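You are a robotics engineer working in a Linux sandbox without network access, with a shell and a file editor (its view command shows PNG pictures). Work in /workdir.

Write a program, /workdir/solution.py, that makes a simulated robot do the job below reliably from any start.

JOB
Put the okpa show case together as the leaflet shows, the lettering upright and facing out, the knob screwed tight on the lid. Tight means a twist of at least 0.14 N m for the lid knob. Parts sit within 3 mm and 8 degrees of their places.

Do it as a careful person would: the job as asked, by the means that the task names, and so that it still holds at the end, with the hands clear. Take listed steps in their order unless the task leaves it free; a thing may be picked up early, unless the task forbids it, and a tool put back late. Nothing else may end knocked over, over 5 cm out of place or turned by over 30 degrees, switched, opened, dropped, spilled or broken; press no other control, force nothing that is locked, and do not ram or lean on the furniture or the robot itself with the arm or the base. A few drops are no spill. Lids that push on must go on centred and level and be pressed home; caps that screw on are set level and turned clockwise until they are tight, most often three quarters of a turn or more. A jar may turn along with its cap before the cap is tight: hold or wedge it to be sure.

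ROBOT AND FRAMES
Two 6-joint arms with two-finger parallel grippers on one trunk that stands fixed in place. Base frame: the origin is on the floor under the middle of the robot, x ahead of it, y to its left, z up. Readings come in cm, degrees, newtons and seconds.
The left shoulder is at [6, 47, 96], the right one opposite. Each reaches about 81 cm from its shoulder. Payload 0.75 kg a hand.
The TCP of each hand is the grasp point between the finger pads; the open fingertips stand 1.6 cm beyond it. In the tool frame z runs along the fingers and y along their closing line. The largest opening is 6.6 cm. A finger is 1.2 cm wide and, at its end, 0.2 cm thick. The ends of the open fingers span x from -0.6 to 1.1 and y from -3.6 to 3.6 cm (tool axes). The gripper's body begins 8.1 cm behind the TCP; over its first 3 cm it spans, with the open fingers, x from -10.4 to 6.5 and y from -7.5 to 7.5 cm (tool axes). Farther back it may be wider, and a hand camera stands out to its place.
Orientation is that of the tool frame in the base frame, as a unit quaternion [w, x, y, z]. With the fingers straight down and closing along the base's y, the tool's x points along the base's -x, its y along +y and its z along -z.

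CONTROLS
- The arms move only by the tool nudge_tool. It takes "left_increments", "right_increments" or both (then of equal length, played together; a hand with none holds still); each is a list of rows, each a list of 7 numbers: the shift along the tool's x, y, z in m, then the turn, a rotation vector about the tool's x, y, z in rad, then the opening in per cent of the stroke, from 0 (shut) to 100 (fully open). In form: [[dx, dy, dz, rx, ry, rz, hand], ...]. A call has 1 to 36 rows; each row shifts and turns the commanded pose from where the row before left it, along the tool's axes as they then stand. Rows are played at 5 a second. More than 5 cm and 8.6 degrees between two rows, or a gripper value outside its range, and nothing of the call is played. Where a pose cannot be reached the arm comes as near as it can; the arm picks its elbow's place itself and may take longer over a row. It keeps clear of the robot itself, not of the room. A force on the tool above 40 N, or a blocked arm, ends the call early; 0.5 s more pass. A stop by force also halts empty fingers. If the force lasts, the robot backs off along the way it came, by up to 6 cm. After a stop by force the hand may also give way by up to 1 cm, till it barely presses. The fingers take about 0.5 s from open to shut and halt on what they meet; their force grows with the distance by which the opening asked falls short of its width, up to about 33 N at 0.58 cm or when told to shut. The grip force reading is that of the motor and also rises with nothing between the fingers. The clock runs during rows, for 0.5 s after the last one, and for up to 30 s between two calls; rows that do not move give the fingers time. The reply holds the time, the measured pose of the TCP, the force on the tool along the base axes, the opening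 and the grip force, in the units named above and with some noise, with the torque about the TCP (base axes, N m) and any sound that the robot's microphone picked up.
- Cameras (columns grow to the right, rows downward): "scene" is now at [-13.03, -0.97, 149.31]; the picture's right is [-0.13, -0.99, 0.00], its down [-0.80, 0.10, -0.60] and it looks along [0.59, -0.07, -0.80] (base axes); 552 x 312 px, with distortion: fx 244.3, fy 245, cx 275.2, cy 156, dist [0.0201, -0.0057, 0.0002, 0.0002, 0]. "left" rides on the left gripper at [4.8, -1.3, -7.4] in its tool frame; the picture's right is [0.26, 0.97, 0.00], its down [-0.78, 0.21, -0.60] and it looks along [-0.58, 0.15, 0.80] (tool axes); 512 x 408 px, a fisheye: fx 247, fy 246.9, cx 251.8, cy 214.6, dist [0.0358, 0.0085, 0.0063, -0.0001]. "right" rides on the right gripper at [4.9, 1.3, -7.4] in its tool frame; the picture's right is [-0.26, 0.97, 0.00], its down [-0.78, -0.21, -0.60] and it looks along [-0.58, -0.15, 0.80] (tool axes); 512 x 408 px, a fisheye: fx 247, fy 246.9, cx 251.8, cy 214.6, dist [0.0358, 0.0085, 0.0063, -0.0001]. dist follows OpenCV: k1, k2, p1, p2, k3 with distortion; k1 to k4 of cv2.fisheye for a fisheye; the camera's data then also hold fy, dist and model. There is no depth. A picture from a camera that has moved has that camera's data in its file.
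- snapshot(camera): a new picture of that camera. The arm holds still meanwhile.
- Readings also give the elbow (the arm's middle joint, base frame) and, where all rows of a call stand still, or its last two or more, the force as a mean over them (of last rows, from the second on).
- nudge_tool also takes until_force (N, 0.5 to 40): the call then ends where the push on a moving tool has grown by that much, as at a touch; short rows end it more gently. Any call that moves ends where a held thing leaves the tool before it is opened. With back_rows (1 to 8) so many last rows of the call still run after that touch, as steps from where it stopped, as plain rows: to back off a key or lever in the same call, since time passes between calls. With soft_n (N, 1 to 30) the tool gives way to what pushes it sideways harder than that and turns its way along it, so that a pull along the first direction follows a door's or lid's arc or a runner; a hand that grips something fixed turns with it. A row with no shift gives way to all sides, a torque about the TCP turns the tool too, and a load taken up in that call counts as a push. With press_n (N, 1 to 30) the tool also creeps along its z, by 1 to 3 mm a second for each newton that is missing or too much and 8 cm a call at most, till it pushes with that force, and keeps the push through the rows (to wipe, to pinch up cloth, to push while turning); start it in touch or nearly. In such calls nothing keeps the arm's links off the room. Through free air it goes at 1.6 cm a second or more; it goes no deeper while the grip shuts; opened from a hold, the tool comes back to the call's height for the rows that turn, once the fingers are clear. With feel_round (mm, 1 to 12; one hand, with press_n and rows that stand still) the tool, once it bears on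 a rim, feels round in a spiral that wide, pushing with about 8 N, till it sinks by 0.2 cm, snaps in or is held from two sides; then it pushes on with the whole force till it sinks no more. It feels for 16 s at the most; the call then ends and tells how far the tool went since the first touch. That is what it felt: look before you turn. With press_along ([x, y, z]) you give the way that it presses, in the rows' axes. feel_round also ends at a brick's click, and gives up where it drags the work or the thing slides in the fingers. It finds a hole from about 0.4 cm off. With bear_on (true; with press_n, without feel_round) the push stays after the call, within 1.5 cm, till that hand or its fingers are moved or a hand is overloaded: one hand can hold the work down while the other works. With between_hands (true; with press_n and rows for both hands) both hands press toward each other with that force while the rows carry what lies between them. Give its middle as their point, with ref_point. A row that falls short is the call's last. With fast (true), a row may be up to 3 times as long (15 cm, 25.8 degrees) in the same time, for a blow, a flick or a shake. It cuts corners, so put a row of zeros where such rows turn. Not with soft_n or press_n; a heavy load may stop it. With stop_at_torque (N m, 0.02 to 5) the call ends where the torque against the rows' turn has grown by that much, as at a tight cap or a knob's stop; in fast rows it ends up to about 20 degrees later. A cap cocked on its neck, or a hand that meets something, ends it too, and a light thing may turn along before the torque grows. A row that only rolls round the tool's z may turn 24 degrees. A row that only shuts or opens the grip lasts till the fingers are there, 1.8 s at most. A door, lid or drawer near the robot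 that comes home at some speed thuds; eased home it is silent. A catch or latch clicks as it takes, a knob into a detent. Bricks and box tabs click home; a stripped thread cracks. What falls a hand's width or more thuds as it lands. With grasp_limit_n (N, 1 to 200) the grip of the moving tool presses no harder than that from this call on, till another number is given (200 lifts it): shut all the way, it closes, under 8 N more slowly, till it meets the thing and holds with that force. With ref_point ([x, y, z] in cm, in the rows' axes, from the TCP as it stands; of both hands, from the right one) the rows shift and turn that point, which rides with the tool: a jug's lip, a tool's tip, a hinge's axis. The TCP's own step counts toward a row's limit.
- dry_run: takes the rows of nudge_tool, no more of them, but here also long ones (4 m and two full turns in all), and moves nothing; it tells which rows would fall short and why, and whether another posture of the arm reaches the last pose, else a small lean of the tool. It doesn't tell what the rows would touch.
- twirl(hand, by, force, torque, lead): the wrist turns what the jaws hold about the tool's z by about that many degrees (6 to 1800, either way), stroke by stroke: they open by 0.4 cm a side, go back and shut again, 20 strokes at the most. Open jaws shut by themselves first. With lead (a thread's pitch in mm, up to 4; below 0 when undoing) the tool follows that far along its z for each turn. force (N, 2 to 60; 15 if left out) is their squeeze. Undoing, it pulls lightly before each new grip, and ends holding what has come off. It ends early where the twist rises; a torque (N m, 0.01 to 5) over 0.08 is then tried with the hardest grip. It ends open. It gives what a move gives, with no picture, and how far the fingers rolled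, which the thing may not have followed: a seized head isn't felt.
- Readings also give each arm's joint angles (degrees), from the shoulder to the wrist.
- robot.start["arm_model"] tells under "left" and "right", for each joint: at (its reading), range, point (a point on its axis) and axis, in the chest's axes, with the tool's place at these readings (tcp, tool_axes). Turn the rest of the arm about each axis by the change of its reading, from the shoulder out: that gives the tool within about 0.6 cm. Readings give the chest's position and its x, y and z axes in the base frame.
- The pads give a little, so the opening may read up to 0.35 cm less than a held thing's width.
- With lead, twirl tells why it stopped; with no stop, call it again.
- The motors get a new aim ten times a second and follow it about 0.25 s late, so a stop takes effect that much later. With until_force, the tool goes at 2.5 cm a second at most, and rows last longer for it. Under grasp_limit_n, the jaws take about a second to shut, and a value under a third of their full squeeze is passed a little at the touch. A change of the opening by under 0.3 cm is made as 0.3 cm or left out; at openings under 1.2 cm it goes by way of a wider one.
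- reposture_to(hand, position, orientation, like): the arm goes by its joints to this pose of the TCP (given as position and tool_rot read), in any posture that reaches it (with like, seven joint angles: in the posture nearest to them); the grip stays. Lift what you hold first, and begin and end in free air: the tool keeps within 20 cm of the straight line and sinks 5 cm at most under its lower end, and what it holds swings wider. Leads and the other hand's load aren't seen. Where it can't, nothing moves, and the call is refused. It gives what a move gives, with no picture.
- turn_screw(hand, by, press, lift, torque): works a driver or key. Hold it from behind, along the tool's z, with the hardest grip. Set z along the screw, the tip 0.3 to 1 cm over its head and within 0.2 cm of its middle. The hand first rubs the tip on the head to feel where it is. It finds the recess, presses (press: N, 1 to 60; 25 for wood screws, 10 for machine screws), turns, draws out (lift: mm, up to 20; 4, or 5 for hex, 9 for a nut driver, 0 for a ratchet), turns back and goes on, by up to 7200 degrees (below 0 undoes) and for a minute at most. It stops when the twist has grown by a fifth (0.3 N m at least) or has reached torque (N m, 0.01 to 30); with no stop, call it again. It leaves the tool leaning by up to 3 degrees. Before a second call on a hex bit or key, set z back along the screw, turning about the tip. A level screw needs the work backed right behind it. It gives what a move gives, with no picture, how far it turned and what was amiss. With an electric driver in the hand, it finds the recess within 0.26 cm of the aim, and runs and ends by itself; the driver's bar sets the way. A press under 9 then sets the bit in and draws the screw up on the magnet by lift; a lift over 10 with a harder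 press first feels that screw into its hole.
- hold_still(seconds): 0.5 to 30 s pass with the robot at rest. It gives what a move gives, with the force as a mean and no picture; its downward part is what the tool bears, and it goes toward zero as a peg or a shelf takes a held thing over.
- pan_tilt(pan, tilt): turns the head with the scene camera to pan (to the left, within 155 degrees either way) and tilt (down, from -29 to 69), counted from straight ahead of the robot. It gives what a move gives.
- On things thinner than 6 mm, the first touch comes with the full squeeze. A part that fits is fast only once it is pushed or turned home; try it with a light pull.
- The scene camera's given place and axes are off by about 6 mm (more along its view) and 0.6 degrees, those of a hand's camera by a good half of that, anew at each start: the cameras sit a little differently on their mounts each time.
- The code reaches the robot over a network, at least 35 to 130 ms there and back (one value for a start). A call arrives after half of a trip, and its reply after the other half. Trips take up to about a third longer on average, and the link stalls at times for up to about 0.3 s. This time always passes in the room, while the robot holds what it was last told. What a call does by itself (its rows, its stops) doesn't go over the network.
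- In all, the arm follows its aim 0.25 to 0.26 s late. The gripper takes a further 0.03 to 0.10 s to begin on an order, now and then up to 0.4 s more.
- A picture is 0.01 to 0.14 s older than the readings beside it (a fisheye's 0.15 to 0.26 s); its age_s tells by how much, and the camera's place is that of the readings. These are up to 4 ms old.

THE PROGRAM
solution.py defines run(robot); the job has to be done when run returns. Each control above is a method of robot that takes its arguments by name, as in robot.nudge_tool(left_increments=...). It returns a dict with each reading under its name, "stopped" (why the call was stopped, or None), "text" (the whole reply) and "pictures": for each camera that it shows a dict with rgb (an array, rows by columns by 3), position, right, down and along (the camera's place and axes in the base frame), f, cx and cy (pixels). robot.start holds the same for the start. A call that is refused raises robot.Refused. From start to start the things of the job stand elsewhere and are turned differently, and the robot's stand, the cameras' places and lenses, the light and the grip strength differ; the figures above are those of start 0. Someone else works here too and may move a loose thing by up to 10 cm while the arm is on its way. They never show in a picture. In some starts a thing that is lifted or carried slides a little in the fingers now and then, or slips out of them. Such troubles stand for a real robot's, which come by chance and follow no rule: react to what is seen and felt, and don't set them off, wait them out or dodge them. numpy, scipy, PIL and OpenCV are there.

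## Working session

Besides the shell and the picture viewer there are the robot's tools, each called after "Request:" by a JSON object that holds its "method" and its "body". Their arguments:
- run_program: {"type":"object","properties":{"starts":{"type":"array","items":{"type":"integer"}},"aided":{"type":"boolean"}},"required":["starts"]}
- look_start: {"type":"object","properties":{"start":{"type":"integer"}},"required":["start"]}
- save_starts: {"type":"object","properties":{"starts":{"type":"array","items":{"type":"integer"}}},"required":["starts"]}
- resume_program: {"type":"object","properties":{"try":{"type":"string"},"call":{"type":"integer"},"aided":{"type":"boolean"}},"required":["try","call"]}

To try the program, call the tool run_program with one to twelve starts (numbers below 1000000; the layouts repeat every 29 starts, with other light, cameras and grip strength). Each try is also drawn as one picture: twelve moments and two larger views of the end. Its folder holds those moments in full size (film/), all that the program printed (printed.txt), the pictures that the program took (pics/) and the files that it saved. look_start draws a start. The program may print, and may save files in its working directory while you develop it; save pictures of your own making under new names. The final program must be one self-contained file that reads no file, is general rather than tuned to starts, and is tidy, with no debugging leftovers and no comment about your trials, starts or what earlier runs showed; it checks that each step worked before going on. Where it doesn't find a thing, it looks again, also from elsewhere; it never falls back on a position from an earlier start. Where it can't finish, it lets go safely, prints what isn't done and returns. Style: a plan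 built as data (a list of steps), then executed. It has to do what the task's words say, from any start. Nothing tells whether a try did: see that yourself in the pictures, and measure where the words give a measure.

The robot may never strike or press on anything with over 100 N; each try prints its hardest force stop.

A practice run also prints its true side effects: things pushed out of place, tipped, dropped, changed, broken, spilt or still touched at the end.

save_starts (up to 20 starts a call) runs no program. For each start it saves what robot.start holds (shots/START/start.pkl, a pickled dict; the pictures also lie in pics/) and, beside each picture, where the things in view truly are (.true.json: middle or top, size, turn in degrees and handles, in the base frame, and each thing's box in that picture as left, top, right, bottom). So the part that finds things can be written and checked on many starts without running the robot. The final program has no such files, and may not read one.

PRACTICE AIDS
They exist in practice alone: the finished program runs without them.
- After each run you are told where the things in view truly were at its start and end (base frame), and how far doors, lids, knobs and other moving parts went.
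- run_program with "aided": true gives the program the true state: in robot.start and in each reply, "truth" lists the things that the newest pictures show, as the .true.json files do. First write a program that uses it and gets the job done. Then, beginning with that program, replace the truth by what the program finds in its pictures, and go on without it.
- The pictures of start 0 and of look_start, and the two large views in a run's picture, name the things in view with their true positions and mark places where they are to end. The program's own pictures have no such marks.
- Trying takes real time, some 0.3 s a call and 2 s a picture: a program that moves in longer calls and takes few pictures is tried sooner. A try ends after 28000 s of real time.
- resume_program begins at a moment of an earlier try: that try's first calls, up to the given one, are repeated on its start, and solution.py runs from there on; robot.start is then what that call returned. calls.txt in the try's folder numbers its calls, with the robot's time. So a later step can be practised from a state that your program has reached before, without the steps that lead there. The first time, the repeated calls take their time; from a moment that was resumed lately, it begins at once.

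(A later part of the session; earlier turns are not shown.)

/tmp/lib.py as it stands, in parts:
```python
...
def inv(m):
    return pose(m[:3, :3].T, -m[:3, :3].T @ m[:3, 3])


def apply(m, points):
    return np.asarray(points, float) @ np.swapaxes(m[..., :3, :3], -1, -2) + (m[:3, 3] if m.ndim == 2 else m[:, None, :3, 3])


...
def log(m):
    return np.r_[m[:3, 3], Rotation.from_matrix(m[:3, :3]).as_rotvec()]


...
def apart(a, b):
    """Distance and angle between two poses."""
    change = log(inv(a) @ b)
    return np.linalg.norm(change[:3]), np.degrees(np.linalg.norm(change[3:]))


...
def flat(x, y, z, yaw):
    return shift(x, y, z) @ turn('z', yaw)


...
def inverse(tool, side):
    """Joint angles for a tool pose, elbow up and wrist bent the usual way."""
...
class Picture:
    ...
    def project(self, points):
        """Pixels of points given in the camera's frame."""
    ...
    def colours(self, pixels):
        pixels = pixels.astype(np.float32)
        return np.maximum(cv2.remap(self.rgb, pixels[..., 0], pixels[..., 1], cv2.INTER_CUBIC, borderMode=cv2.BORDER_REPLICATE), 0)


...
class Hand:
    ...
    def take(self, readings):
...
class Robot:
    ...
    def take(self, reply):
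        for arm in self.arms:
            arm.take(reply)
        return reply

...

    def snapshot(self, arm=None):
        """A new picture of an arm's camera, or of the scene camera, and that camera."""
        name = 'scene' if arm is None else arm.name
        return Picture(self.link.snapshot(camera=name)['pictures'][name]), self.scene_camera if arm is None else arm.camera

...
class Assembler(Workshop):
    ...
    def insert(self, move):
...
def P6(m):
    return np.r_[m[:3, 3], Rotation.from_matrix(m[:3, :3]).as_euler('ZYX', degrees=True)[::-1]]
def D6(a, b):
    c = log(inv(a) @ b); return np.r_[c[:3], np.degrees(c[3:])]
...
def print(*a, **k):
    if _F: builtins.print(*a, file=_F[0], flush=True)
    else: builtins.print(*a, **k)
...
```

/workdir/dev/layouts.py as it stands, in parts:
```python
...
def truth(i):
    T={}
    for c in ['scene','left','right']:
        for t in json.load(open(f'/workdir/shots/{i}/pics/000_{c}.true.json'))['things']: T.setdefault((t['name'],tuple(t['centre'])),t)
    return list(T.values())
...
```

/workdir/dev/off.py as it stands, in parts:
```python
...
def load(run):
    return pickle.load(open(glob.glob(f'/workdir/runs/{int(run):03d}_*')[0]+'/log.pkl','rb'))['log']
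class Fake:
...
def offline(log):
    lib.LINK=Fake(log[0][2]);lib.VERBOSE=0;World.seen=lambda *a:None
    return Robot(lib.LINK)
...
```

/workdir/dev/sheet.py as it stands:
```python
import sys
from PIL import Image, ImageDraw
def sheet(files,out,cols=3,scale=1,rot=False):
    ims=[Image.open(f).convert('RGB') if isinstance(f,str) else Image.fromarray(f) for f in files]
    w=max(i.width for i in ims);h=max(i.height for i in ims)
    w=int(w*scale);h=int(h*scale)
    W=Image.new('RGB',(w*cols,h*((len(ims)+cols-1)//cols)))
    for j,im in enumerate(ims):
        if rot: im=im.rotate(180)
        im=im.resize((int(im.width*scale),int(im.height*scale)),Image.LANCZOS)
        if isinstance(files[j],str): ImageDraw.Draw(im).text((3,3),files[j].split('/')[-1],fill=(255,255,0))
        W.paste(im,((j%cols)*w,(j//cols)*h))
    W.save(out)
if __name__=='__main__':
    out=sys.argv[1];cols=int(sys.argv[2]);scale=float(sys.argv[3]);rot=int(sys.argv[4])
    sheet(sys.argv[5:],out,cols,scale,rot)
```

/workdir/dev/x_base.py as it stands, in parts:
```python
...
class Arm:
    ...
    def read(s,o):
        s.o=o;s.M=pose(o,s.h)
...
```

```bash
cd /workdir; cat > dev/f4.py <<'E'
import sys,glob,pickle,numpy as np;sys.path.insert(0,'/workdir/dev')
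from off import *
np.set_printoptions(precision=2,suppress=True,linewidth=220)
for x in pickle.load(open(f'/tmp/rec_{sys.argv[1]}.pkl','rb')):
    if int(sys.argv[2])<=x['n']<=int(sys.argv[3]) and x['res'] and (len(sys.argv)<5 or any(a in x['thing'] for a in sys.argv[4:])):
        c,sh,cnt,I=x['res'];d=log(inv(x['guess'])@c);chi=d@np.linalg.solve(x['cov'],d)
        print(x['n'],x['cam'][0],x['thing'].ljust(11),'%.2f %3d chi %5.1f'%(sh,cnt,chi),'pose',P6(x['pose']),'moved',D6(inv(x['guess']),inv(c)))
E
python3 dev/f4.py 012_start9 149 175 plinth post | grep -v board | cut -c1-160
```

```text
149 l plinth      0.79  37 chi   0.4 pose [  39.17    8.42   73.79   -0.02    0.05 -176.39] moved [ 0.01  0.04  0.03  0.05 -0.1   0.17]
149 l post        0.99 132 chi   3.1 pose [28.18 -0.3  74.39  0.03 -0.13  3.61] moved [ 0.04 -0.06  0.03  0.06  0.07  0.12]
149 l post        0.88 127 chi   2.8 pose [51.2   1.18 74.42  0.06  0.15 93.64] moved [-0.03  0.05  0.   -0.11 -0.09  0.04]
150 r post        0.99 144 chi   0.4 pose [  50.16   17.12   74.44   -0.04    0.01 -176.28] moved [ 0.   -0.01  0.01  0.08  0.02 -0.05]
150 r post        0.86 102 chi   3.5 pose [51.2   1.17 74.44 -0.01  0.11 93.73] moved [-0.05  0.01  0.03  0.01 -0.03  0.06]
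152 l plinth      0.91  29 chi   7.8 pose [  39.17    8.41   73.81   -0.02    0.05 -176.36] moved [ 0.49  0.09  0.   -0.09 -0.42 -0.19]
152 l post        0.98  96 chi  37.7 pose [28.21 -0.33 74.4   0.09 -0.1   3.58] moved [ 0.1  -0.25 -0.17  0.08  0.04  0.25]
152 l post        0.52  57 chi   0.2 pose [51.21  1.17 74.43  0.02  0.06 93.72] moved [-0.01  0.01  0.01 -0.02 -0.02  0.  ]
153 r plinth      1.00  27 chi   0.1 pose [  39.16    8.41   73.82   -0.02    0.05 -176.36] moved [-0.01 -0.   -0.    0.    0.    0.  ]
153 r post        1.00 146 chi   3.9 pose [  50.17   17.12   74.43    0.03    0.02 -176.33] moved [ 0.01 -0.01  0.    0.02  0.02  0.03]
153 r post        0.82  98 chi   1.4 pose [51.21  1.17 74.44  0.02  0.05 93.74] moved [ 0.01  0.    0.01 -0.    0.01  0.  ]
159 l plinth      0.81  13 chi   1.1 pose [  39.16    8.41   73.82   -0.02    0.05 -176.37] moved [ 0.18 -0.17 -0.03 -0.07 -0.06 -0.08]
159 l post        1.00  79 chi  11.9 pose [27.81 -0.25 74.42  0.12 -0.07  3.14] moved [ 0.08 -0.43 -0.07 -0.04  0.02  1.18]
159 l post        0.69  74 chi   4.3 pose [50.89  1.22 74.43  0.02  0.04 94.56] moved [-0.01 -0.06  0.01  0.07 -0.02 -0.24]
160 r post        0.99 145 chi  12.0 pose [  49.73   17.14   74.42    0.03    0.01 -175.71] moved [-0.24  0.16  0.    0.02 -0.03 -0.61]
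160 r post        0.83  99 chi  17.4 pose [51.04  1.05 74.44  0.    0.02 93.69] moved [ 0.11 -0.09  0.01 -0.01  0.01  0.04]
164 l plinth      0.83  19 chi   1.7 pose [  39.05    8.38   73.82   -0.03    0.05 -176.37] moved [ 0.32  0.06  0.03  0.03 -0.15 -0.1 ]
164 l post        0.99  96 chi  12.5 pose [27.7  -0.31 74.43  0.11 -0.1   3.23] moved [ 0.06 -0.43 -0.06 -0.04  0.04  1.2 ]
164 l post        0.69  62 chi   1.9 pose [50.76  1.21 74.45 -0.01  0.01 94.61] moved [ 0.01  0.03  0.01 -0.07  0.01  0.17]
165 r post        0.67  94 chi   0.2 pose [  49.36   17.13   74.43    0.     -0.   -175.22] moved [-0.01  0.02 -0.   -0.    0.02 -0.18]
165 r post        0.83  96 chi   9.0 pose [50.72  1.21 74.45 -0.03  0.01 94.8 ] moved [-0.07  0.04 -0.   -0.01 -0.02  0.01]
169 l plinth      0.86  24 chi   1.2 pose [  38.47    8.15   73.81   -0.03    0.05 -175.35] moved [ 0.19 -0.02 -0.01 -0.02 -0.02 -0.64]
169 l post        0.73  56 chi   1.7 pose [27.3  -0.58 74.41  0.1  -0.1   3.87] moved [-0.    0.14 -0.03 -0.02 -0.05 -0.42]
169 l post        0.40  59 chi   0.9 pose [50.28  1.12 74.43 -0.04 -0.01 93.79] moved [-0.01  0.01  0.02 -0.07 -0.03  0.  ]
170 r post        0.72 101 chi   0.4 pose [  49.21   17.04   74.42    0.01   -0.   -176.36] moved [-0.05  0.03  0.    0.01  0.   -0.23]
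170 r post        0.79  87 chi   2.9 pose [50.29  1.1  74.43 -0.04 -0.01 93.67] moved [-0.05  0.03 -0.   -0.   -0.01  0.16]
174 l plinth      0.83  15 chi   1.2 pose [  38.22    8.28   73.8    -0.03    0.05 -176.37] moved [ 0.27  0.07  0.02  0.02 -0.1  -0.26]
174 l post        0.71  55 chi   2.7 pose [27.   -0.4  74.4   0.09 -0.1   3.24] moved [ 0.03 -0.25 -0.03  0.   -0.    0.76]
174 l post        0.50  44 chi   0.5 pose [50.02  1.11 74.43 -0.04 -0.01 94.34] moved [ 0.01  0.   -0.01  0.01  0.02  0.05]
175 r post        0.79 107 chi   0.2 pose [  48.82   17.04   74.41    0.03    0.01 -175.97] moved [ 0.01  0.    0.   -0.01  0.01 -0.13]
175 r post        0.80  86 chi   6.4 pose [50.01  1.12 74.42 -0.04 -0.   94.38] moved [-0.07  0.06 -0.01 -0.   -0.01  0.12]
```

```bash
cd /workdir; cat dev/layouts.py | head -8; cat > dev/g1.py <<'E'
import sys,glob,pickle,numpy as np;sys.path.insert(0,'/workdir/dev')
from off import *
from layouts import truth
np.set_printoptions(precision=2,suppress=True,linewidth=220)
rows={}
for i in range(29):
    s=pickle.load(open(f'shots/{i}/start.pkl','rb'));P=Picture(s['pictures']['scene']);T=truth(i);g=lambda n:[t for t in T if t['name']==n][0]
    col=lambda pts:np.median(P.colours(P.project(apply(inv(P.given),np.array(pts,float)))[None]).reshape(-1,3),0)
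    grid=np.array([(x,y,74) for x in range(28,80,2) for y in range(-70,70,2)]);c=P.colours(P.project(apply(inv(P.given),grid))[None])[0]
    tab=np.median(c,0)
    at=lambda n,pts:apply(flat(*g(n)['centre'][:2],g(n)['foot_top_z'][0],g(n)['yaw']),pts)
    d=dict(table=tab,inlay=col(at('show case plinth',[(0,0,2.6),(4,2,2.6),(-4,-2,2.6)])),rim=col(at('show case plinth',[(11.5,0,2.6),(-11.5,0,2.6),(0,8,2.6),(0,-8,2.6)])),
      wood=col(at('top frame',[(0,0,0),(5,2,0),(-5,-2,0),(5,-2,0),(-5,2,0)])),lid=col(at('show case lid',[(6,4,1.3),(-6,4,1.3),(6,-4,1.3)])),knob=col(at('lid knob',[(0,0,1.5)])))
    for k,v in d.items(): rows.setdefault(k,[]).append(v)
tab=np.array(rows['table'])
print('table',tab.min(0),tab.max(0))
for k,v in rows.items():
    v=np.array(v);r=v/tab;l=np.log(r.mean(1));br=(r[:,2]-r[:,0])/r.sum(1);rg=(r[:,0]-r[:,1])/r.sum(1)
    print(k,'light',np.percentile(l,[0,10,50,90,100]),'b-r',np.percentile(br,[0,10,50,90,100]),'r-g',np.percentile(rg,[0,10,50,90,100]))
F=[]
for f in sorted(glob.glob('/tmp/mov_012*')):
    for x in pickle.load(open(f,'rb')):
        if x['why']=='follow' and x['held'] and 'start6' not in f and 'start14' not in f: F.append((x['force'][2],x['up'],f[13:-4],x['n'],x['held']))
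print(np.percentile([f[0] for f in F],[0,5,50,95,99,100]),sorted(F)[-6:])
E
python3 dev/g1.py; grep -h -B4 "at grasp" runs/012_*/dev.txt | grep "see" | awk '{print $5,$6}' | sed 's/ [0-9.]*$//' | sort | uniq -c; grep -h -B4 "at grasp" runs/012_*/dev.txt | grep -E "see .* (lid|knob|post [0-9]|top frame)"
```

```text
import json,numpy as np
def truth(i):
    T={}
    for c in ['scene','left','right']:
        for t in json.load(open(f'/workdir/shots/{i}/pics/000_{c}.true.json'))['things']: T.setdefault((t['name'],tuple(t['centre'])),t)
    return list(T.values())
def r2(d): d=np.radians(d);return np.array([[np.cos(d),-np.sin(d)],[np.sin(d),np.cos(d)]])
def layout(i):
table [93.19 96.2  86.84] [155.49 156.23 159.38]
table light [0. 0. 0. 0. 0.] b-r [0. 0. 0. 0. 0.] r-g [0. 0. 0. 0. 0.]
inlay light [0.15 0.47 0.56 0.63 0.65] b-r [-0.02 -0.01 -0.01  0.    0.02] r-g [-0.    0.    0.01  0.01  0.02]
rim light [-0.44 -0.32 -0.21 -0.15 -0.11] b-r [0.19 0.27 0.31 0.33 0.35] r-g [-0.16 -0.15 -0.14 -0.12 -0.09]
wood light [-0.48 -0.1  -0.02  0.05  0.14] b-r [-0.22 -0.19 -0.19 -0.17 -0.16] r-g [0.07 0.08 0.09 0.1  0.12]
lid light [0.13 0.23 0.39 0.59 0.62] b-r [-0.03 -0.02 -0.02 -0.    0.02] r-g [-0.    0.    0.01  0.01  0.02]
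knob light [-1.32 -0.91 -0.6  -0.41 -0.31] b-r [-0.7  -0.58 -0.5  -0.4  -0.29] r-g [0.21 0.35 0.47 0.53 0.65]
[-5.2  -3.9  -1.2   1.71 19.5  24.9 ] [(np.float64(15.2), 'glide enter', 'start3', 79, 'post'), (np.float64(19.3), 'glide enter', 'start3', 86, 'post'), (np.float64(20.2), 'glide enter', 'start3', 80, 'post'), (np.float64(22.3), 'glide enter', 'start3', 83, 'post'), (np.float64(23.7), 'glide enter', 'start3', 82, 'post'), (np.float64(24.9), 'glide enter', 'start3', 81, 'post')]
      1 knob
      9 pane board
     15 plinth
      2 post
     17 post board
      5 top frame
   see 210 right camera post 0.41 37 False
   see 237 right camera top frame 0.38 5 False
   see 18 right camera top frame 1.00 9 False
   see 310 left camera knob 0.41 17 False
   see 59 left camera top frame 0.03 6 False
   see 61 left camera top frame 0.02 2 False
   see 408 right camera top frame 0.10 14 False
   see 171 right camera post 0.25 14 False
```

```bash
cd /workdir; cat > dev/f5.py <<'E'
import sys,glob,pickle,numpy as np;sys.path.insert(0,'/workdir/dev')
from off import *
np.set_printoptions(precision=2,suppress=True,linewidth=220)
for f in sorted(glob.glob('/tmp/mov_012*')):
  M=pickle.load(open(f,'rb'));R=pickle.load(open(f.replace('mov','rec'),'rb'));log=pickle.load(open(f'runs/{f[9:-4]}/log.pkl','rb'))['log']
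  if len(log)<200: continue
  for arm,side in(('left',1),('right',-1)):
    j=offline(log);A=j.left if side==1 else j.right;rows=[]
    for n in sorted({x['n'] for x in R if x['cam'].startswith(arm)}):
        r=[x for x in R if x['n']==n];good=[x for x in r if x['res'] and x['res'][1]>.6 and x['res'][2]>60 and x['thing'] in('plinth','post board','pane board') ]
        m=[x for x in M if x['arm']==arm and x['n']<n]
        if not good or not m or r[-1] is good[-1]: continue
        q=m[-1]['q'];off=inverse(r[-1]['campose']@inv(A.mounting),side)-q
        # play operator on the motor's path
        s=np.zeros(6);last=m[0]['q0']
        for x in m:
            path=x['aims']-x['aims'][-1]+x['q'] if np.abs(x['q']-x['q0']).max()>5 else [x['q']]
            for p in path: s=np.clip(s+(p-last)/.2,-1,1);last=p
        rows.append(np.r_[off,s,q,n])
    X_=np.array(rows);out=[]
    for k in(0,3,5):
        B=np.c_[np.ones(len(X_)),X_[:,6+k],X_[:,12:18]/50];c=np.linalg.lstsq(B,X_[:,k],rcond=None)[0];c0=np.linalg.lstsq(np.delete(B,1,1),X_[:,k],rcond=None)[0]
        out.append('j%d slope %.2f rms %.2f (%.2f)'%(k,c[1],np.std(B@c-X_[:,k]),np.std(np.delete(B,1,1)@c0-X_[:,k])))
    print(f[13:-4],arm[0],len(X_),*out,sep=' | ')
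# creep between reply and snapshot
d=[]
for run in glob.glob('runs/012_*'):
    log=pickle.load(open(run+'/log.pkl','rb'))['log'];j=offline(log)
    for n,k,o in log[1:]:
        if n!='snapshot': j.take(o)
        elif k['camera']!='scene':
            A=j.left if k['camera']=='left' else j.right;d.append(apart(A.read@A.mounting,Picture(o['pictures'][k['camera']]).given))
print(np.percentile(d,[50,90,99,100],axis=0).T)
E
python3 dev/f5.py
```

```text
start10 | l | 42 | j0 slope -0.02 rms 0.09 (0.09) | j3 slope -0.02 rms 0.13 (0.13) | j5 slope 0.03 rms 0.18 (0.18)
start10 | r | 41 | j0 slope -0.01 rms 0.08 (0.08) | j3 slope -0.06 rms 0.15 (0.16) | j5 slope 0.00 rms 0.14 (0.14)
start15 | l | 37 | j0 slope 0.02 rms 0.08 (0.08) | j3 slope -0.06 rms 0.45 (0.45) | j5 slope -0.16 rms 0.43 (0.45)
start15 | r | 38 | j0 slope 0.04 rms 0.14 (0.14) | j3 slope -0.07 rms 0.27 (0.27) | j5 slope -0.29 rms 0.22 (0.32)
start3 | l | 39 | j0 slope -0.06 rms 0.08 (0.09) | j3 slope -0.03 rms 0.33 (0.33) | j5 slope -0.11 rms 0.32 (0.33)
start3 | r | 42 | j0 slope 0.02 rms 0.11 (0.11) | j3 slope 0.04 rms 0.10 (0.10) | j5 slope -0.11 rms 0.20 (0.21)
start5 | l | 44 | j0 slope 0.07 rms 0.18 (0.19) | j3 slope 0.16 rms 0.24 (0.26) | j5 slope 0.34 rms 0.34 (0.39)
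start5 | r | 32 | j0 slope 0.25 rms 0.26 (0.33) | j3 slope 0.03 rms 0.14 (0.15) | j5 slope 0.30 rms 0.52 (0.55)
start6 | l | 39 | j0 slope -0.03 rms 0.13 (0.13) | j3 slope -0.07 rms 0.17 (0.18) | j5 slope 0.04 rms 0.29 (0.30)
start6 | r | 37 | j0 slope 0.01 rms 0.13 (0.13) | j3 slope 0.00 rms 0.22 (0.22) | j5 slope -0.03 rms 0.27 (0.27)
start9 | l | 55 | j0 slope 0.06 rms 0.25 (0.25) | j3 slope 0.07 rms 0.22 (0.23) | j5 slope 0.09 rms 0.29 (0.30)
start9 | r | 37 | j0 slope -0.02 rms 0.06 (0.06) | j3 slope -0.02 rms 0.13 (0.13) | j5 slope -0.02 rms 0.25 (0.25)
[[0.12 0.2  0.33 0.35]
 [0.13 0.23 0.31 0.74]]
```

```bash
cd /workdir && ls && wc -l src/*.py dev/*.py && cat build.sh && cat src/c1_geometry.py src/c2_shapes.py
```

```text
__pycache__
build.sh
dev
pics
runs
shots
solution.py
src
start0
   157 src/c1_geometry.py
   159 src/c2_shapes.py
   193 src/c3_vision.py
   155 src/c4_world.py
   118 src/c5_arm.py
   288 src/c6_planning.py
   126 src/c8_job.py
   239 src/c9_skills.py
    15 dev/a1.py
    22 dev/a10.py
     8 dev/a2.py
    14 dev/a3.py
    29 dev/a4.py
    31 dev/a5.py
    18 dev/a6.py
    26 dev/a7.py
    47 dev/a8.py
    11 dev/a9.py
    26 dev/b1.py
    22 dev/b2.py
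    40 dev/b3.py
    17 dev/b4.py
    16 dev/b5.py
    30 dev/b6.py
    11 dev/b7.py
    25 dev/b8.py
    20 dev/c1.py
    15 dev/c2.py
    19 dev/c3.py
    14 dev/c4.py
    10 dev/c5.py
     9 dev/c6.py
    18 dev/c7.py
    10 dev/calls.py
    40 dev/common.py
    11 dev/d1.py
    17 dev/d2.py
    21 dev/d3.py
    39 dev/e1.py
    23 dev/e2.py
    12 dev/e3.py
    17 dev/f1.py
    26 dev/f2.py
     8 dev/f3.py
     7 dev/f4.py
    33 dev/f5.py
    24 dev/g1.py
    14 dev/layouts.py
     6 dev/ls.py
    23 dev/lv.py
    16 dev/moved.py
    44 dev/off.py
    28 dev/replay.py
    16 dev/sheet.py
    61 dev/tail.py
    11 dev/tru.py
     7 dev/tw.py
    65 dev/v0.py
    99 dev/v1.py
    30 dev/x1.py
    50 dev/x2.py
    34 dev/x3.py
    67 dev/x_base.py
  2807 total
#!/bin/bash
# build.sh EXPERIMENT : development build
cd /workdir
cat src/c*.py dev/common.py "$@" dev/tail.py > solution.py
python3 -m py_compile solution.py
"""Builds the okpa show case: plinth, posts, panes, top frame, lid and knob.

Lengths are in cm and angles in degrees.  A pose is a 4 x 4 matrix; a small change of a pose is a
6-vector (shift, rotation vector in radians) along its own axes.
"""
import itertools
from dataclasses import dataclass, replace

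import cv2
import numpy as np
from scipy.ndimage import gaussian_filter1d, maximum_filter1d
from scipy.sparse.csgraph import dijkstra
from scipy.spatial import ConvexHull
from scipy.spatial.transform import Rotation

X, Y, Z = np.eye(3)


class Trouble(Exception):
    """A step did not work out."""


# ---------------------------------------------------------------------------------------- geometry

def pose(rotation=np.eye(3), position=(0, 0, 0)):
    out = np.eye(4)
    out[:3, :3], out[:3, 3] = rotation, position
    return out


def shift(x=0.0, y=0.0, z=0.0):
    return pose(position=(x, y, z))


def turn(axis, degrees):
    """Rotation about the axis 'x', 'y' or 'z'; an array of angles gives an array of poses."""
    angle = np.radians(degrees)
    i, j = {'x': (1, 2), 'y': (2, 0), 'z': (0, 1)}[axis]
    out = np.tile(np.eye(4), np.shape(angle) + (1, 1))
    out[..., i, i] = out[..., j, j] = np.cos(angle)
    out[..., j, i], out[..., i, j] = np.sin(angle), -np.sin(angle)
    return out


def inv(m):
    return pose(m[:3, :3].T, -m[:3, :3].T @ m[:3, 3])


def apply(m, points):
    return np.asarray(points, float) @ np.swapaxes(m[..., :3, :3], -1, -2) + (m[:3, 3] if m.ndim == 2 else m[:, None, :3, 3])


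def exp(change):
    return pose(Rotation.from_rotvec(change[3:]).as_matrix(), change[:3])


def log(m):
    return np.r_[m[:3, 3], Rotation.from_matrix(m[:3, :3]).as_rotvec()]


def adjoint(m):
    r = m[:3, :3]
    return np.block([[r, np.cross(m[:3, 3], r.T).T], [np.zeros((3, 3)), r]])


def unit(v):
    return v / (np.linalg.norm(v, axis=-1, keepdims=True) + 1e-12)


def spread(*values):
    """Covariance from the standard deviations of three shifts (cm) and three turns (degrees)."""
    return np.diag(np.r_[values[:3], np.radians(values[3:])] ** 2)


def apart(a, b):
    """Distance and angle between two poses."""
    change = log(inv(a) @ b)
    return np.linalg.norm(change[:3]), np.degrees(np.linalg.norm(change[3:]))


def between(a, b, step=1.0, angle=3.0):
    """Poses on the straight way from a (left out) to b."""
    distance, degrees = apart(a, b)
    count = int(max(1, np.ceil(distance / step), np.ceil(degrees / angle)))
    return [a @ exp(log(inv(a) @ b) * (i + 1) / count) for i in range(count)]


def heading(m):
    return np.degrees(np.arctan2(m[1, 0], m[0, 0]))


def wrap(degrees, period=360.0):
    return (degrees + period / 2) % period - period / 2


def flat(x, y, z, yaw):
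    return shift(x, y, z) @ turn('z', yaw)


def pointing(azimuth, tilt, roll=0.0):
    """Tool orientation: fingers down, then tilted toward the azimuth, the camera on the low side."""
    return turn('z', azimuth) @ turn('y', 180 - tilt) @ turn('z', roll)


# -------------------------------------------------------------------------------------- kinematics

JOINT_RANGE = np.array([[-175, -104, 2, -175, -105, -175], [175, 70, 178, 175, 126, 175]], float)
UPPER_ARM, FOREARM, WRIST_TO_TCP = np.array([6.0, 0.0, 30.0]), 30.0, 20.0
REACH = 58.7


def shoulder(side):
    return np.array([6.0, 47.0 * side, 96.0])


def links(q, side):
    """Frames after each joint, then the tool's; q may be an array of postures."""
    q = np.moveaxis(np.asarray(q, float), -1, 0)
    steps = [shift(*shoulder(side)) @ turn('z', -side * q[0]), turn('y', q[1]),
             shift(*UPPER_ARM) @ turn('y', q[2] - 90), shift(FOREARM) @ turn('x', -side * q[3]),
             turn('y', q[4]), turn('x', -side * q[5]), shift(WRIST_TO_TCP) @ turn('y', 90)]
    return list(itertools.accumulate(steps, np.matmul))


def forward(q, side):
    return links(q, side)[-1]


def screws(q, side):
    """Twist of the tool in the base frame for each radian of each joint."""
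    axes = (-side * Z, Y, Y, -side * X, Y, -side * X)
    return np.array([adjoint(link)[:, 3:] @ axis for link, axis in zip(links(q, side), axes)]).T


def stretch(tool, side):
    """Distance from the shoulder to the wrist."""
    return np.linalg.norm(tool[:3, 3] - WRIST_TO_TCP * tool[:3, 2] - shoulder(side))


def inverse(tool, side):
    """Joint angles for a tool pose, elbow up and wrist bent the usual way."""
    wrist = tool[:3, 3] - WRIST_TO_TCP * tool[:3, 2] - shoulder(side)
    upper, span = np.linalg.norm(UPPER_ARM), np.linalg.norm(wrist)
    crank = np.degrees(np.arctan2(UPPER_ARM[0], UPPER_ARM[2]))

    def corner(a, b, opposite):
        return np.degrees(np.arccos(np.clip((a * a + b * b - opposite ** 2) / (2 * a * b), -1, 1)))

    waist = np.degrees(np.arctan2(wrist[1], wrist[0]))
    lift = np.degrees(np.arccos(wrist[2] / span)) - corner(upper, span, FOREARM) - crank
    elbow = 180 - corner(upper, FOREARM, span) + crank
    r = inv(turn('z', waist) @ turn('y', lift + elbow - 90)) @ tool @ turn('y', -90)
    first, bend, last = np.degrees([np.arctan2(r[1, 0], -r[2, 0]), np.arccos(np.clip(r[0, 0], -1, 1)),
                                    np.arctan2(r[0, 1], r[0, 2])])
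    return np.array([-side * waist, lift, elbow, -side * first, bend, -side * last])


# ------------------------------------------------------------------------------------------ shapes

@dataclass
class Edge:
    """An edge between two faces (or round a mark, with one normal) and how its inner side looks."""
    start: np.ndarray
    end: np.ndarray
    normal: np.ndarray
    other: np.ndarray | None
    cue: str
    crease: str | None = 'crease'


@dataclass
class Shape:
    """Edges for the cameras, boxes (low and high corner) for collisions, and boxes that block the view."""
    edges: list
    boxes: list
    screens: list | None = None
    share: float = 0.45

    def __post_init__(self):
        self.screens = self.boxes if self.screens is None else self.screens

    def points(self, spacing=1.5):
        return np.vstack([box_points(low, high, spacing) for low, high in self.boxes])


def box_points(low, high, spacing):
    axes = [np.linspace(a, b, int(np.ceil((b - a) / spacing)) + 1) for a, b in zip(low, high)]
    grid = np.stack(np.meshgrid(*axes), -1).reshape(-1, 3)
    return grid[(np.isclose(grid, low) | np.isclose(grid, high)).any(1)]


def oblong(half_x, half_y, x=0.0, y=0.0):
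    return [(x + half_x, y + half_y), (x - half_x, y + half_y), (x - half_x, y - half_y), (x + half_x, y - half_y)]


def block(half_x, half_y, bottom, top, x=0.0, y=0.0):
    return np.array([x - half_x, y - half_y, bottom]), np.array([x + half_x, y + half_y, top])


def prism(outline, bottom, top, cue, which='top bottom sides'):
    """Edges of an upright prism; a clockwise outline gives those of a hole."""
    outline = np.array(outline, float)
    normals = [unit(np.array([dy, -dx, 0])) for dx, dy in np.roll(outline, -1, 0) - outline]
    edges = []
    for i, (a, b) in enumerate(zip(outline, np.roll(outline, -1, 0))):
        if 'top' in which:
            edges.append(Edge(np.r_[a, top], np.r_[b, top], Z, normals[i], cue))
        if 'bottom' in which:
            edges.append(Edge(np.r_[a, bottom], np.r_[b, bottom], -Z, normals[i], cue))
        if 'sides' in which and np.cross(normals[i - 1], normals[i])[2] > 0:
            edges.append(Edge(np.r_[a, bottom], np.r_[a, top], normals[i - 1], normals[i], cue))
    return edges


def mark(outline, height, cue):
    return [Edge(e.start, e.end, Z, None, cue) for e in prism(outline, height, height, cue, 'top')]


def lathe(profile, cue, count=12):
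    """Edges of a turned body, from its radius at each height; only its outline is looked for."""
    rings = np.array([np.c_[circle(radius, count), np.full(count, height)] for radius, height in profile])
    faces = unit(np.cross(np.roll(rings[:-1], -1, 1) - rings[:-1], rings[1:] - rings[:-1]))
    faces = np.concatenate([np.tile(-Z, (1, count, 1)), faces, np.tile(Z, (1, count, 1))])
    return ([Edge(ring[i - 1], ring[i], faces[k, i - 1], faces[k + 1, i - 1], cue, None) for k, ring in enumerate(rings) for i in range(count)]
            + [Edge(rings[k, i], rings[k + 1, i], faces[k + 1, i - 1], faces[k + 1, i], cue, None)
               for k in range(len(rings) - 1) for i in range(count)])


def circle(radius, count):
    angles = 2 * np.pi * np.arange(count) / count
    return np.c_[np.cos(angles), np.sin(angles)] * radius


CORNERS = ((1, 1), (-1, 1), (-1, -1), (1, -1))
CASE_HALF, SOCKET_AT = (13.0, 9.5), np.array([11.5, 8.0])
PLINTH_TOP, SOCKET_DEPTH, SOCKET_HALF = 2.6, 2.0, 1.05
POST_HALF, POST_LENGTH, GROOVE_HALF, GROOVE_DEPTH, BEVEL = 1.0, 15.5, 0.2, 0.5, (0.15, 0.3)
PANE_HEIGHT, PANE_HALF, LONG_PANE, SHORT_PANE = 12.6, 0.15, 10.9, 7.4
FRAME_HEIGHT, FRAME_INNER, FRAME_SOCKET = 1.8, (10.0, 6.5), 0.8
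LID_HALF, LID_PLATE, LID_PLUG, BOSS_RADIUS, BOSS_TOP, STUD_TOP = (11.18, 7.68), (0.7, 1.3), (9.9, 6.4), 1.3, 2.7, 3.8
KNOB_RADIUS, KNOB_HEIGHT, STUD_RADIUS, THREAD_START = 1.65, 2.4, 0.29, 3.1
BOARD_HALF, BOARD_TOP, RACK_TOP = (16.0, 14.0), 0.9, 2.7
POST_RACK = [block(2.3, 11.5, BOARD_TOP, RACK_TOP, 12.55, 1.5)]
POST_STANDS = [flat(12.55, y, BOARD_TOP, yaw) for y, yaw in ((-7.5, 0), (-1.5, 180), (4.5, -90), (10.5, 90))]
PANE_RACK = [block(7.15, 0.8, BOARD_TOP, 3.0, 9.15, y) for y in (5, -5)]
PANE_STANDS = [flat(x, 0, BOARD_TOP, -90) for x in (3.6, 7.3, 11.0, 14.7)]
LEAFLET, LEAFLET_LEAN = (42.0, 31.0), 38.0


def plinth_shape():
    edges = prism(oblong(*CASE_HALF), 0, PLINTH_TOP, 'blue') + mark(oblong(10, 6.5), PLINTH_TOP + 0.08, '-blue')
    for corner in CORNERS:
        edges += mark(oblong(SOCKET_HALF, SOCKET_HALF, *SOCKET_AT * corner), PLINTH_TOP, '-light')
    return Shape(edges, [block(*CASE_HALF, 0, PLINTH_TOP)])


def post_shape():
    """The grooves face +x and +y; the ends are bevelled and the grooves flare there."""
    (inset, rise), a, g, d = BEVEL, POST_HALF, GROOVE_HALF, POST_HALF - GROOVE_DEPTH

    def outline(a, g):
        return [(-a, -a), (a, -a), (a, -g), (d, -g), (d, g), (a, g), (a, a), (g, a), (g, d), (-g, d), (-g, a), (-a, a)]

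    edges = prism(outline(a, g), rise, POST_LENGTH - rise, 'any', 'sides')
    for end, up, which in ((0, -1, 'bottom'), (POST_LENGTH, 1, 'top')):
        level = end - up * rise
        for outer, inner in zip(prism(outline(a, g), level, level, 'any', which), prism(outline(a - inset, g + inset), end, end, 'any', which)):
            if outer.start @ outer.other > d + 0.1:
                bevel = unit(outer.other * rise + inner.normal * inset)
                edges += [Edge(inner.start, inner.end, inner.normal, bevel, 'any'), Edge(outer.start, outer.end, outer.other, bevel, 'any')]
    cores = [((-a, -a), (d, d)), ((d, -a), (a, -g)), ((-a, d), (-g, a)), ((g, g), (a, a))]
    return Shape(edges, [block(a, a, 0, POST_LENGTH)], [(np.r_[low, rise], np.r_[high, POST_LENGTH - rise]) for low, high in cores])


def pane_shape(half_length):
    edges = [replace(edge, crease=None) for edge in prism(oblong(half_length, PANE_HALF), 0, PANE_HEIGHT, 'glass')]
    return Shape(edges, [block(half_length, PANE_HALF, 0, PANE_HEIGHT)], [], 0.25)


def frame_shape():
    (a, b), (c, d) = CASE_HALF, FRAME_INNER
    edges = prism(oblong(a, b), 0, FRAME_HEIGHT, 'blue') + prism(oblong(c, d)[::-1], 0, FRAME_HEIGHT, 'blue')
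    return Shape(edges, [block((a - c) / 2, b, 0, FRAME_HEIGHT, x=s * (a + c) / 2) for s in (1, -1)]
                 + [block(a, (b - d) / 2, 0, FRAME_HEIGHT, y=s * (b + d) / 2) for s in (1, -1)])


def lid_shape():
    edges = prism(oblong(*LID_HALF), *LID_PLATE, 'light') + lathe([(BOSS_RADIUS, LID_PLATE[1]), (BOSS_RADIUS, BOSS_TOP)], 'any')
    return Shape(edges + lathe([(STUD_RADIUS, BOSS_TOP), (STUD_RADIUS, STUD_TOP)], 'any', 6),
                 [block(*LID_HALF, *LID_PLATE), block(*LID_PLUG, 0, LID_PLATE[0]), block(0.85, 0.85, LID_PLATE[1], BOSS_TOP)])


def knob_shape():
    profile = [(KNOB_RADIUS - 0.02, 0), (KNOB_RADIUS, KNOB_HEIGHT - 0.24), (KNOB_RADIUS - 0.2, KNOB_HEIGHT)]
    return Shape(lathe(profile, 'red'), [block(1.3, 1.3, 0, KNOB_HEIGHT)], [block(1, 1, 0, KNOB_HEIGHT)])


def board_shape(rack):
    return Shape(prism(oblong(*BOARD_HALF), 0, BOARD_TOP, 'wood'), [block(*BOARD_HALF, 0, BOARD_TOP), *rack])


def leaflet_shape():
    return Shape([], [block(1, LEAFLET[0] / 2, 0, LEAFLET[1], x=1)], [])


def finger_corners(opening, side):
    """Corners of the hull of one finger, in the tool frame."""
    sections = [(1.56, (-0.13, 0.83), (0.0, 0.23)), (-4.5, (-2.3, 2.7), (0.4, 2.9)), (-8.1, (-2.6, 2.7), (0.4, 3.6))]
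    return np.array([(x, side * (y + opening / 2), z) for z, xs, ys in sections for x in xs for y in ys])


CAMERA_BOX = block(2.0, 2.6, -11.0, -6.6, x=4.8)
BODY_BOXES = [block(2.8, 7.5, -11.0, -8.1), block(3.9, 2.6, -15.2, -9.8, x=-6.7), block(4.0, 4.0, -22.0, -11.0)]
GRIPPER_BOXES = [CAMERA_BOX, *BODY_BOXES]
```

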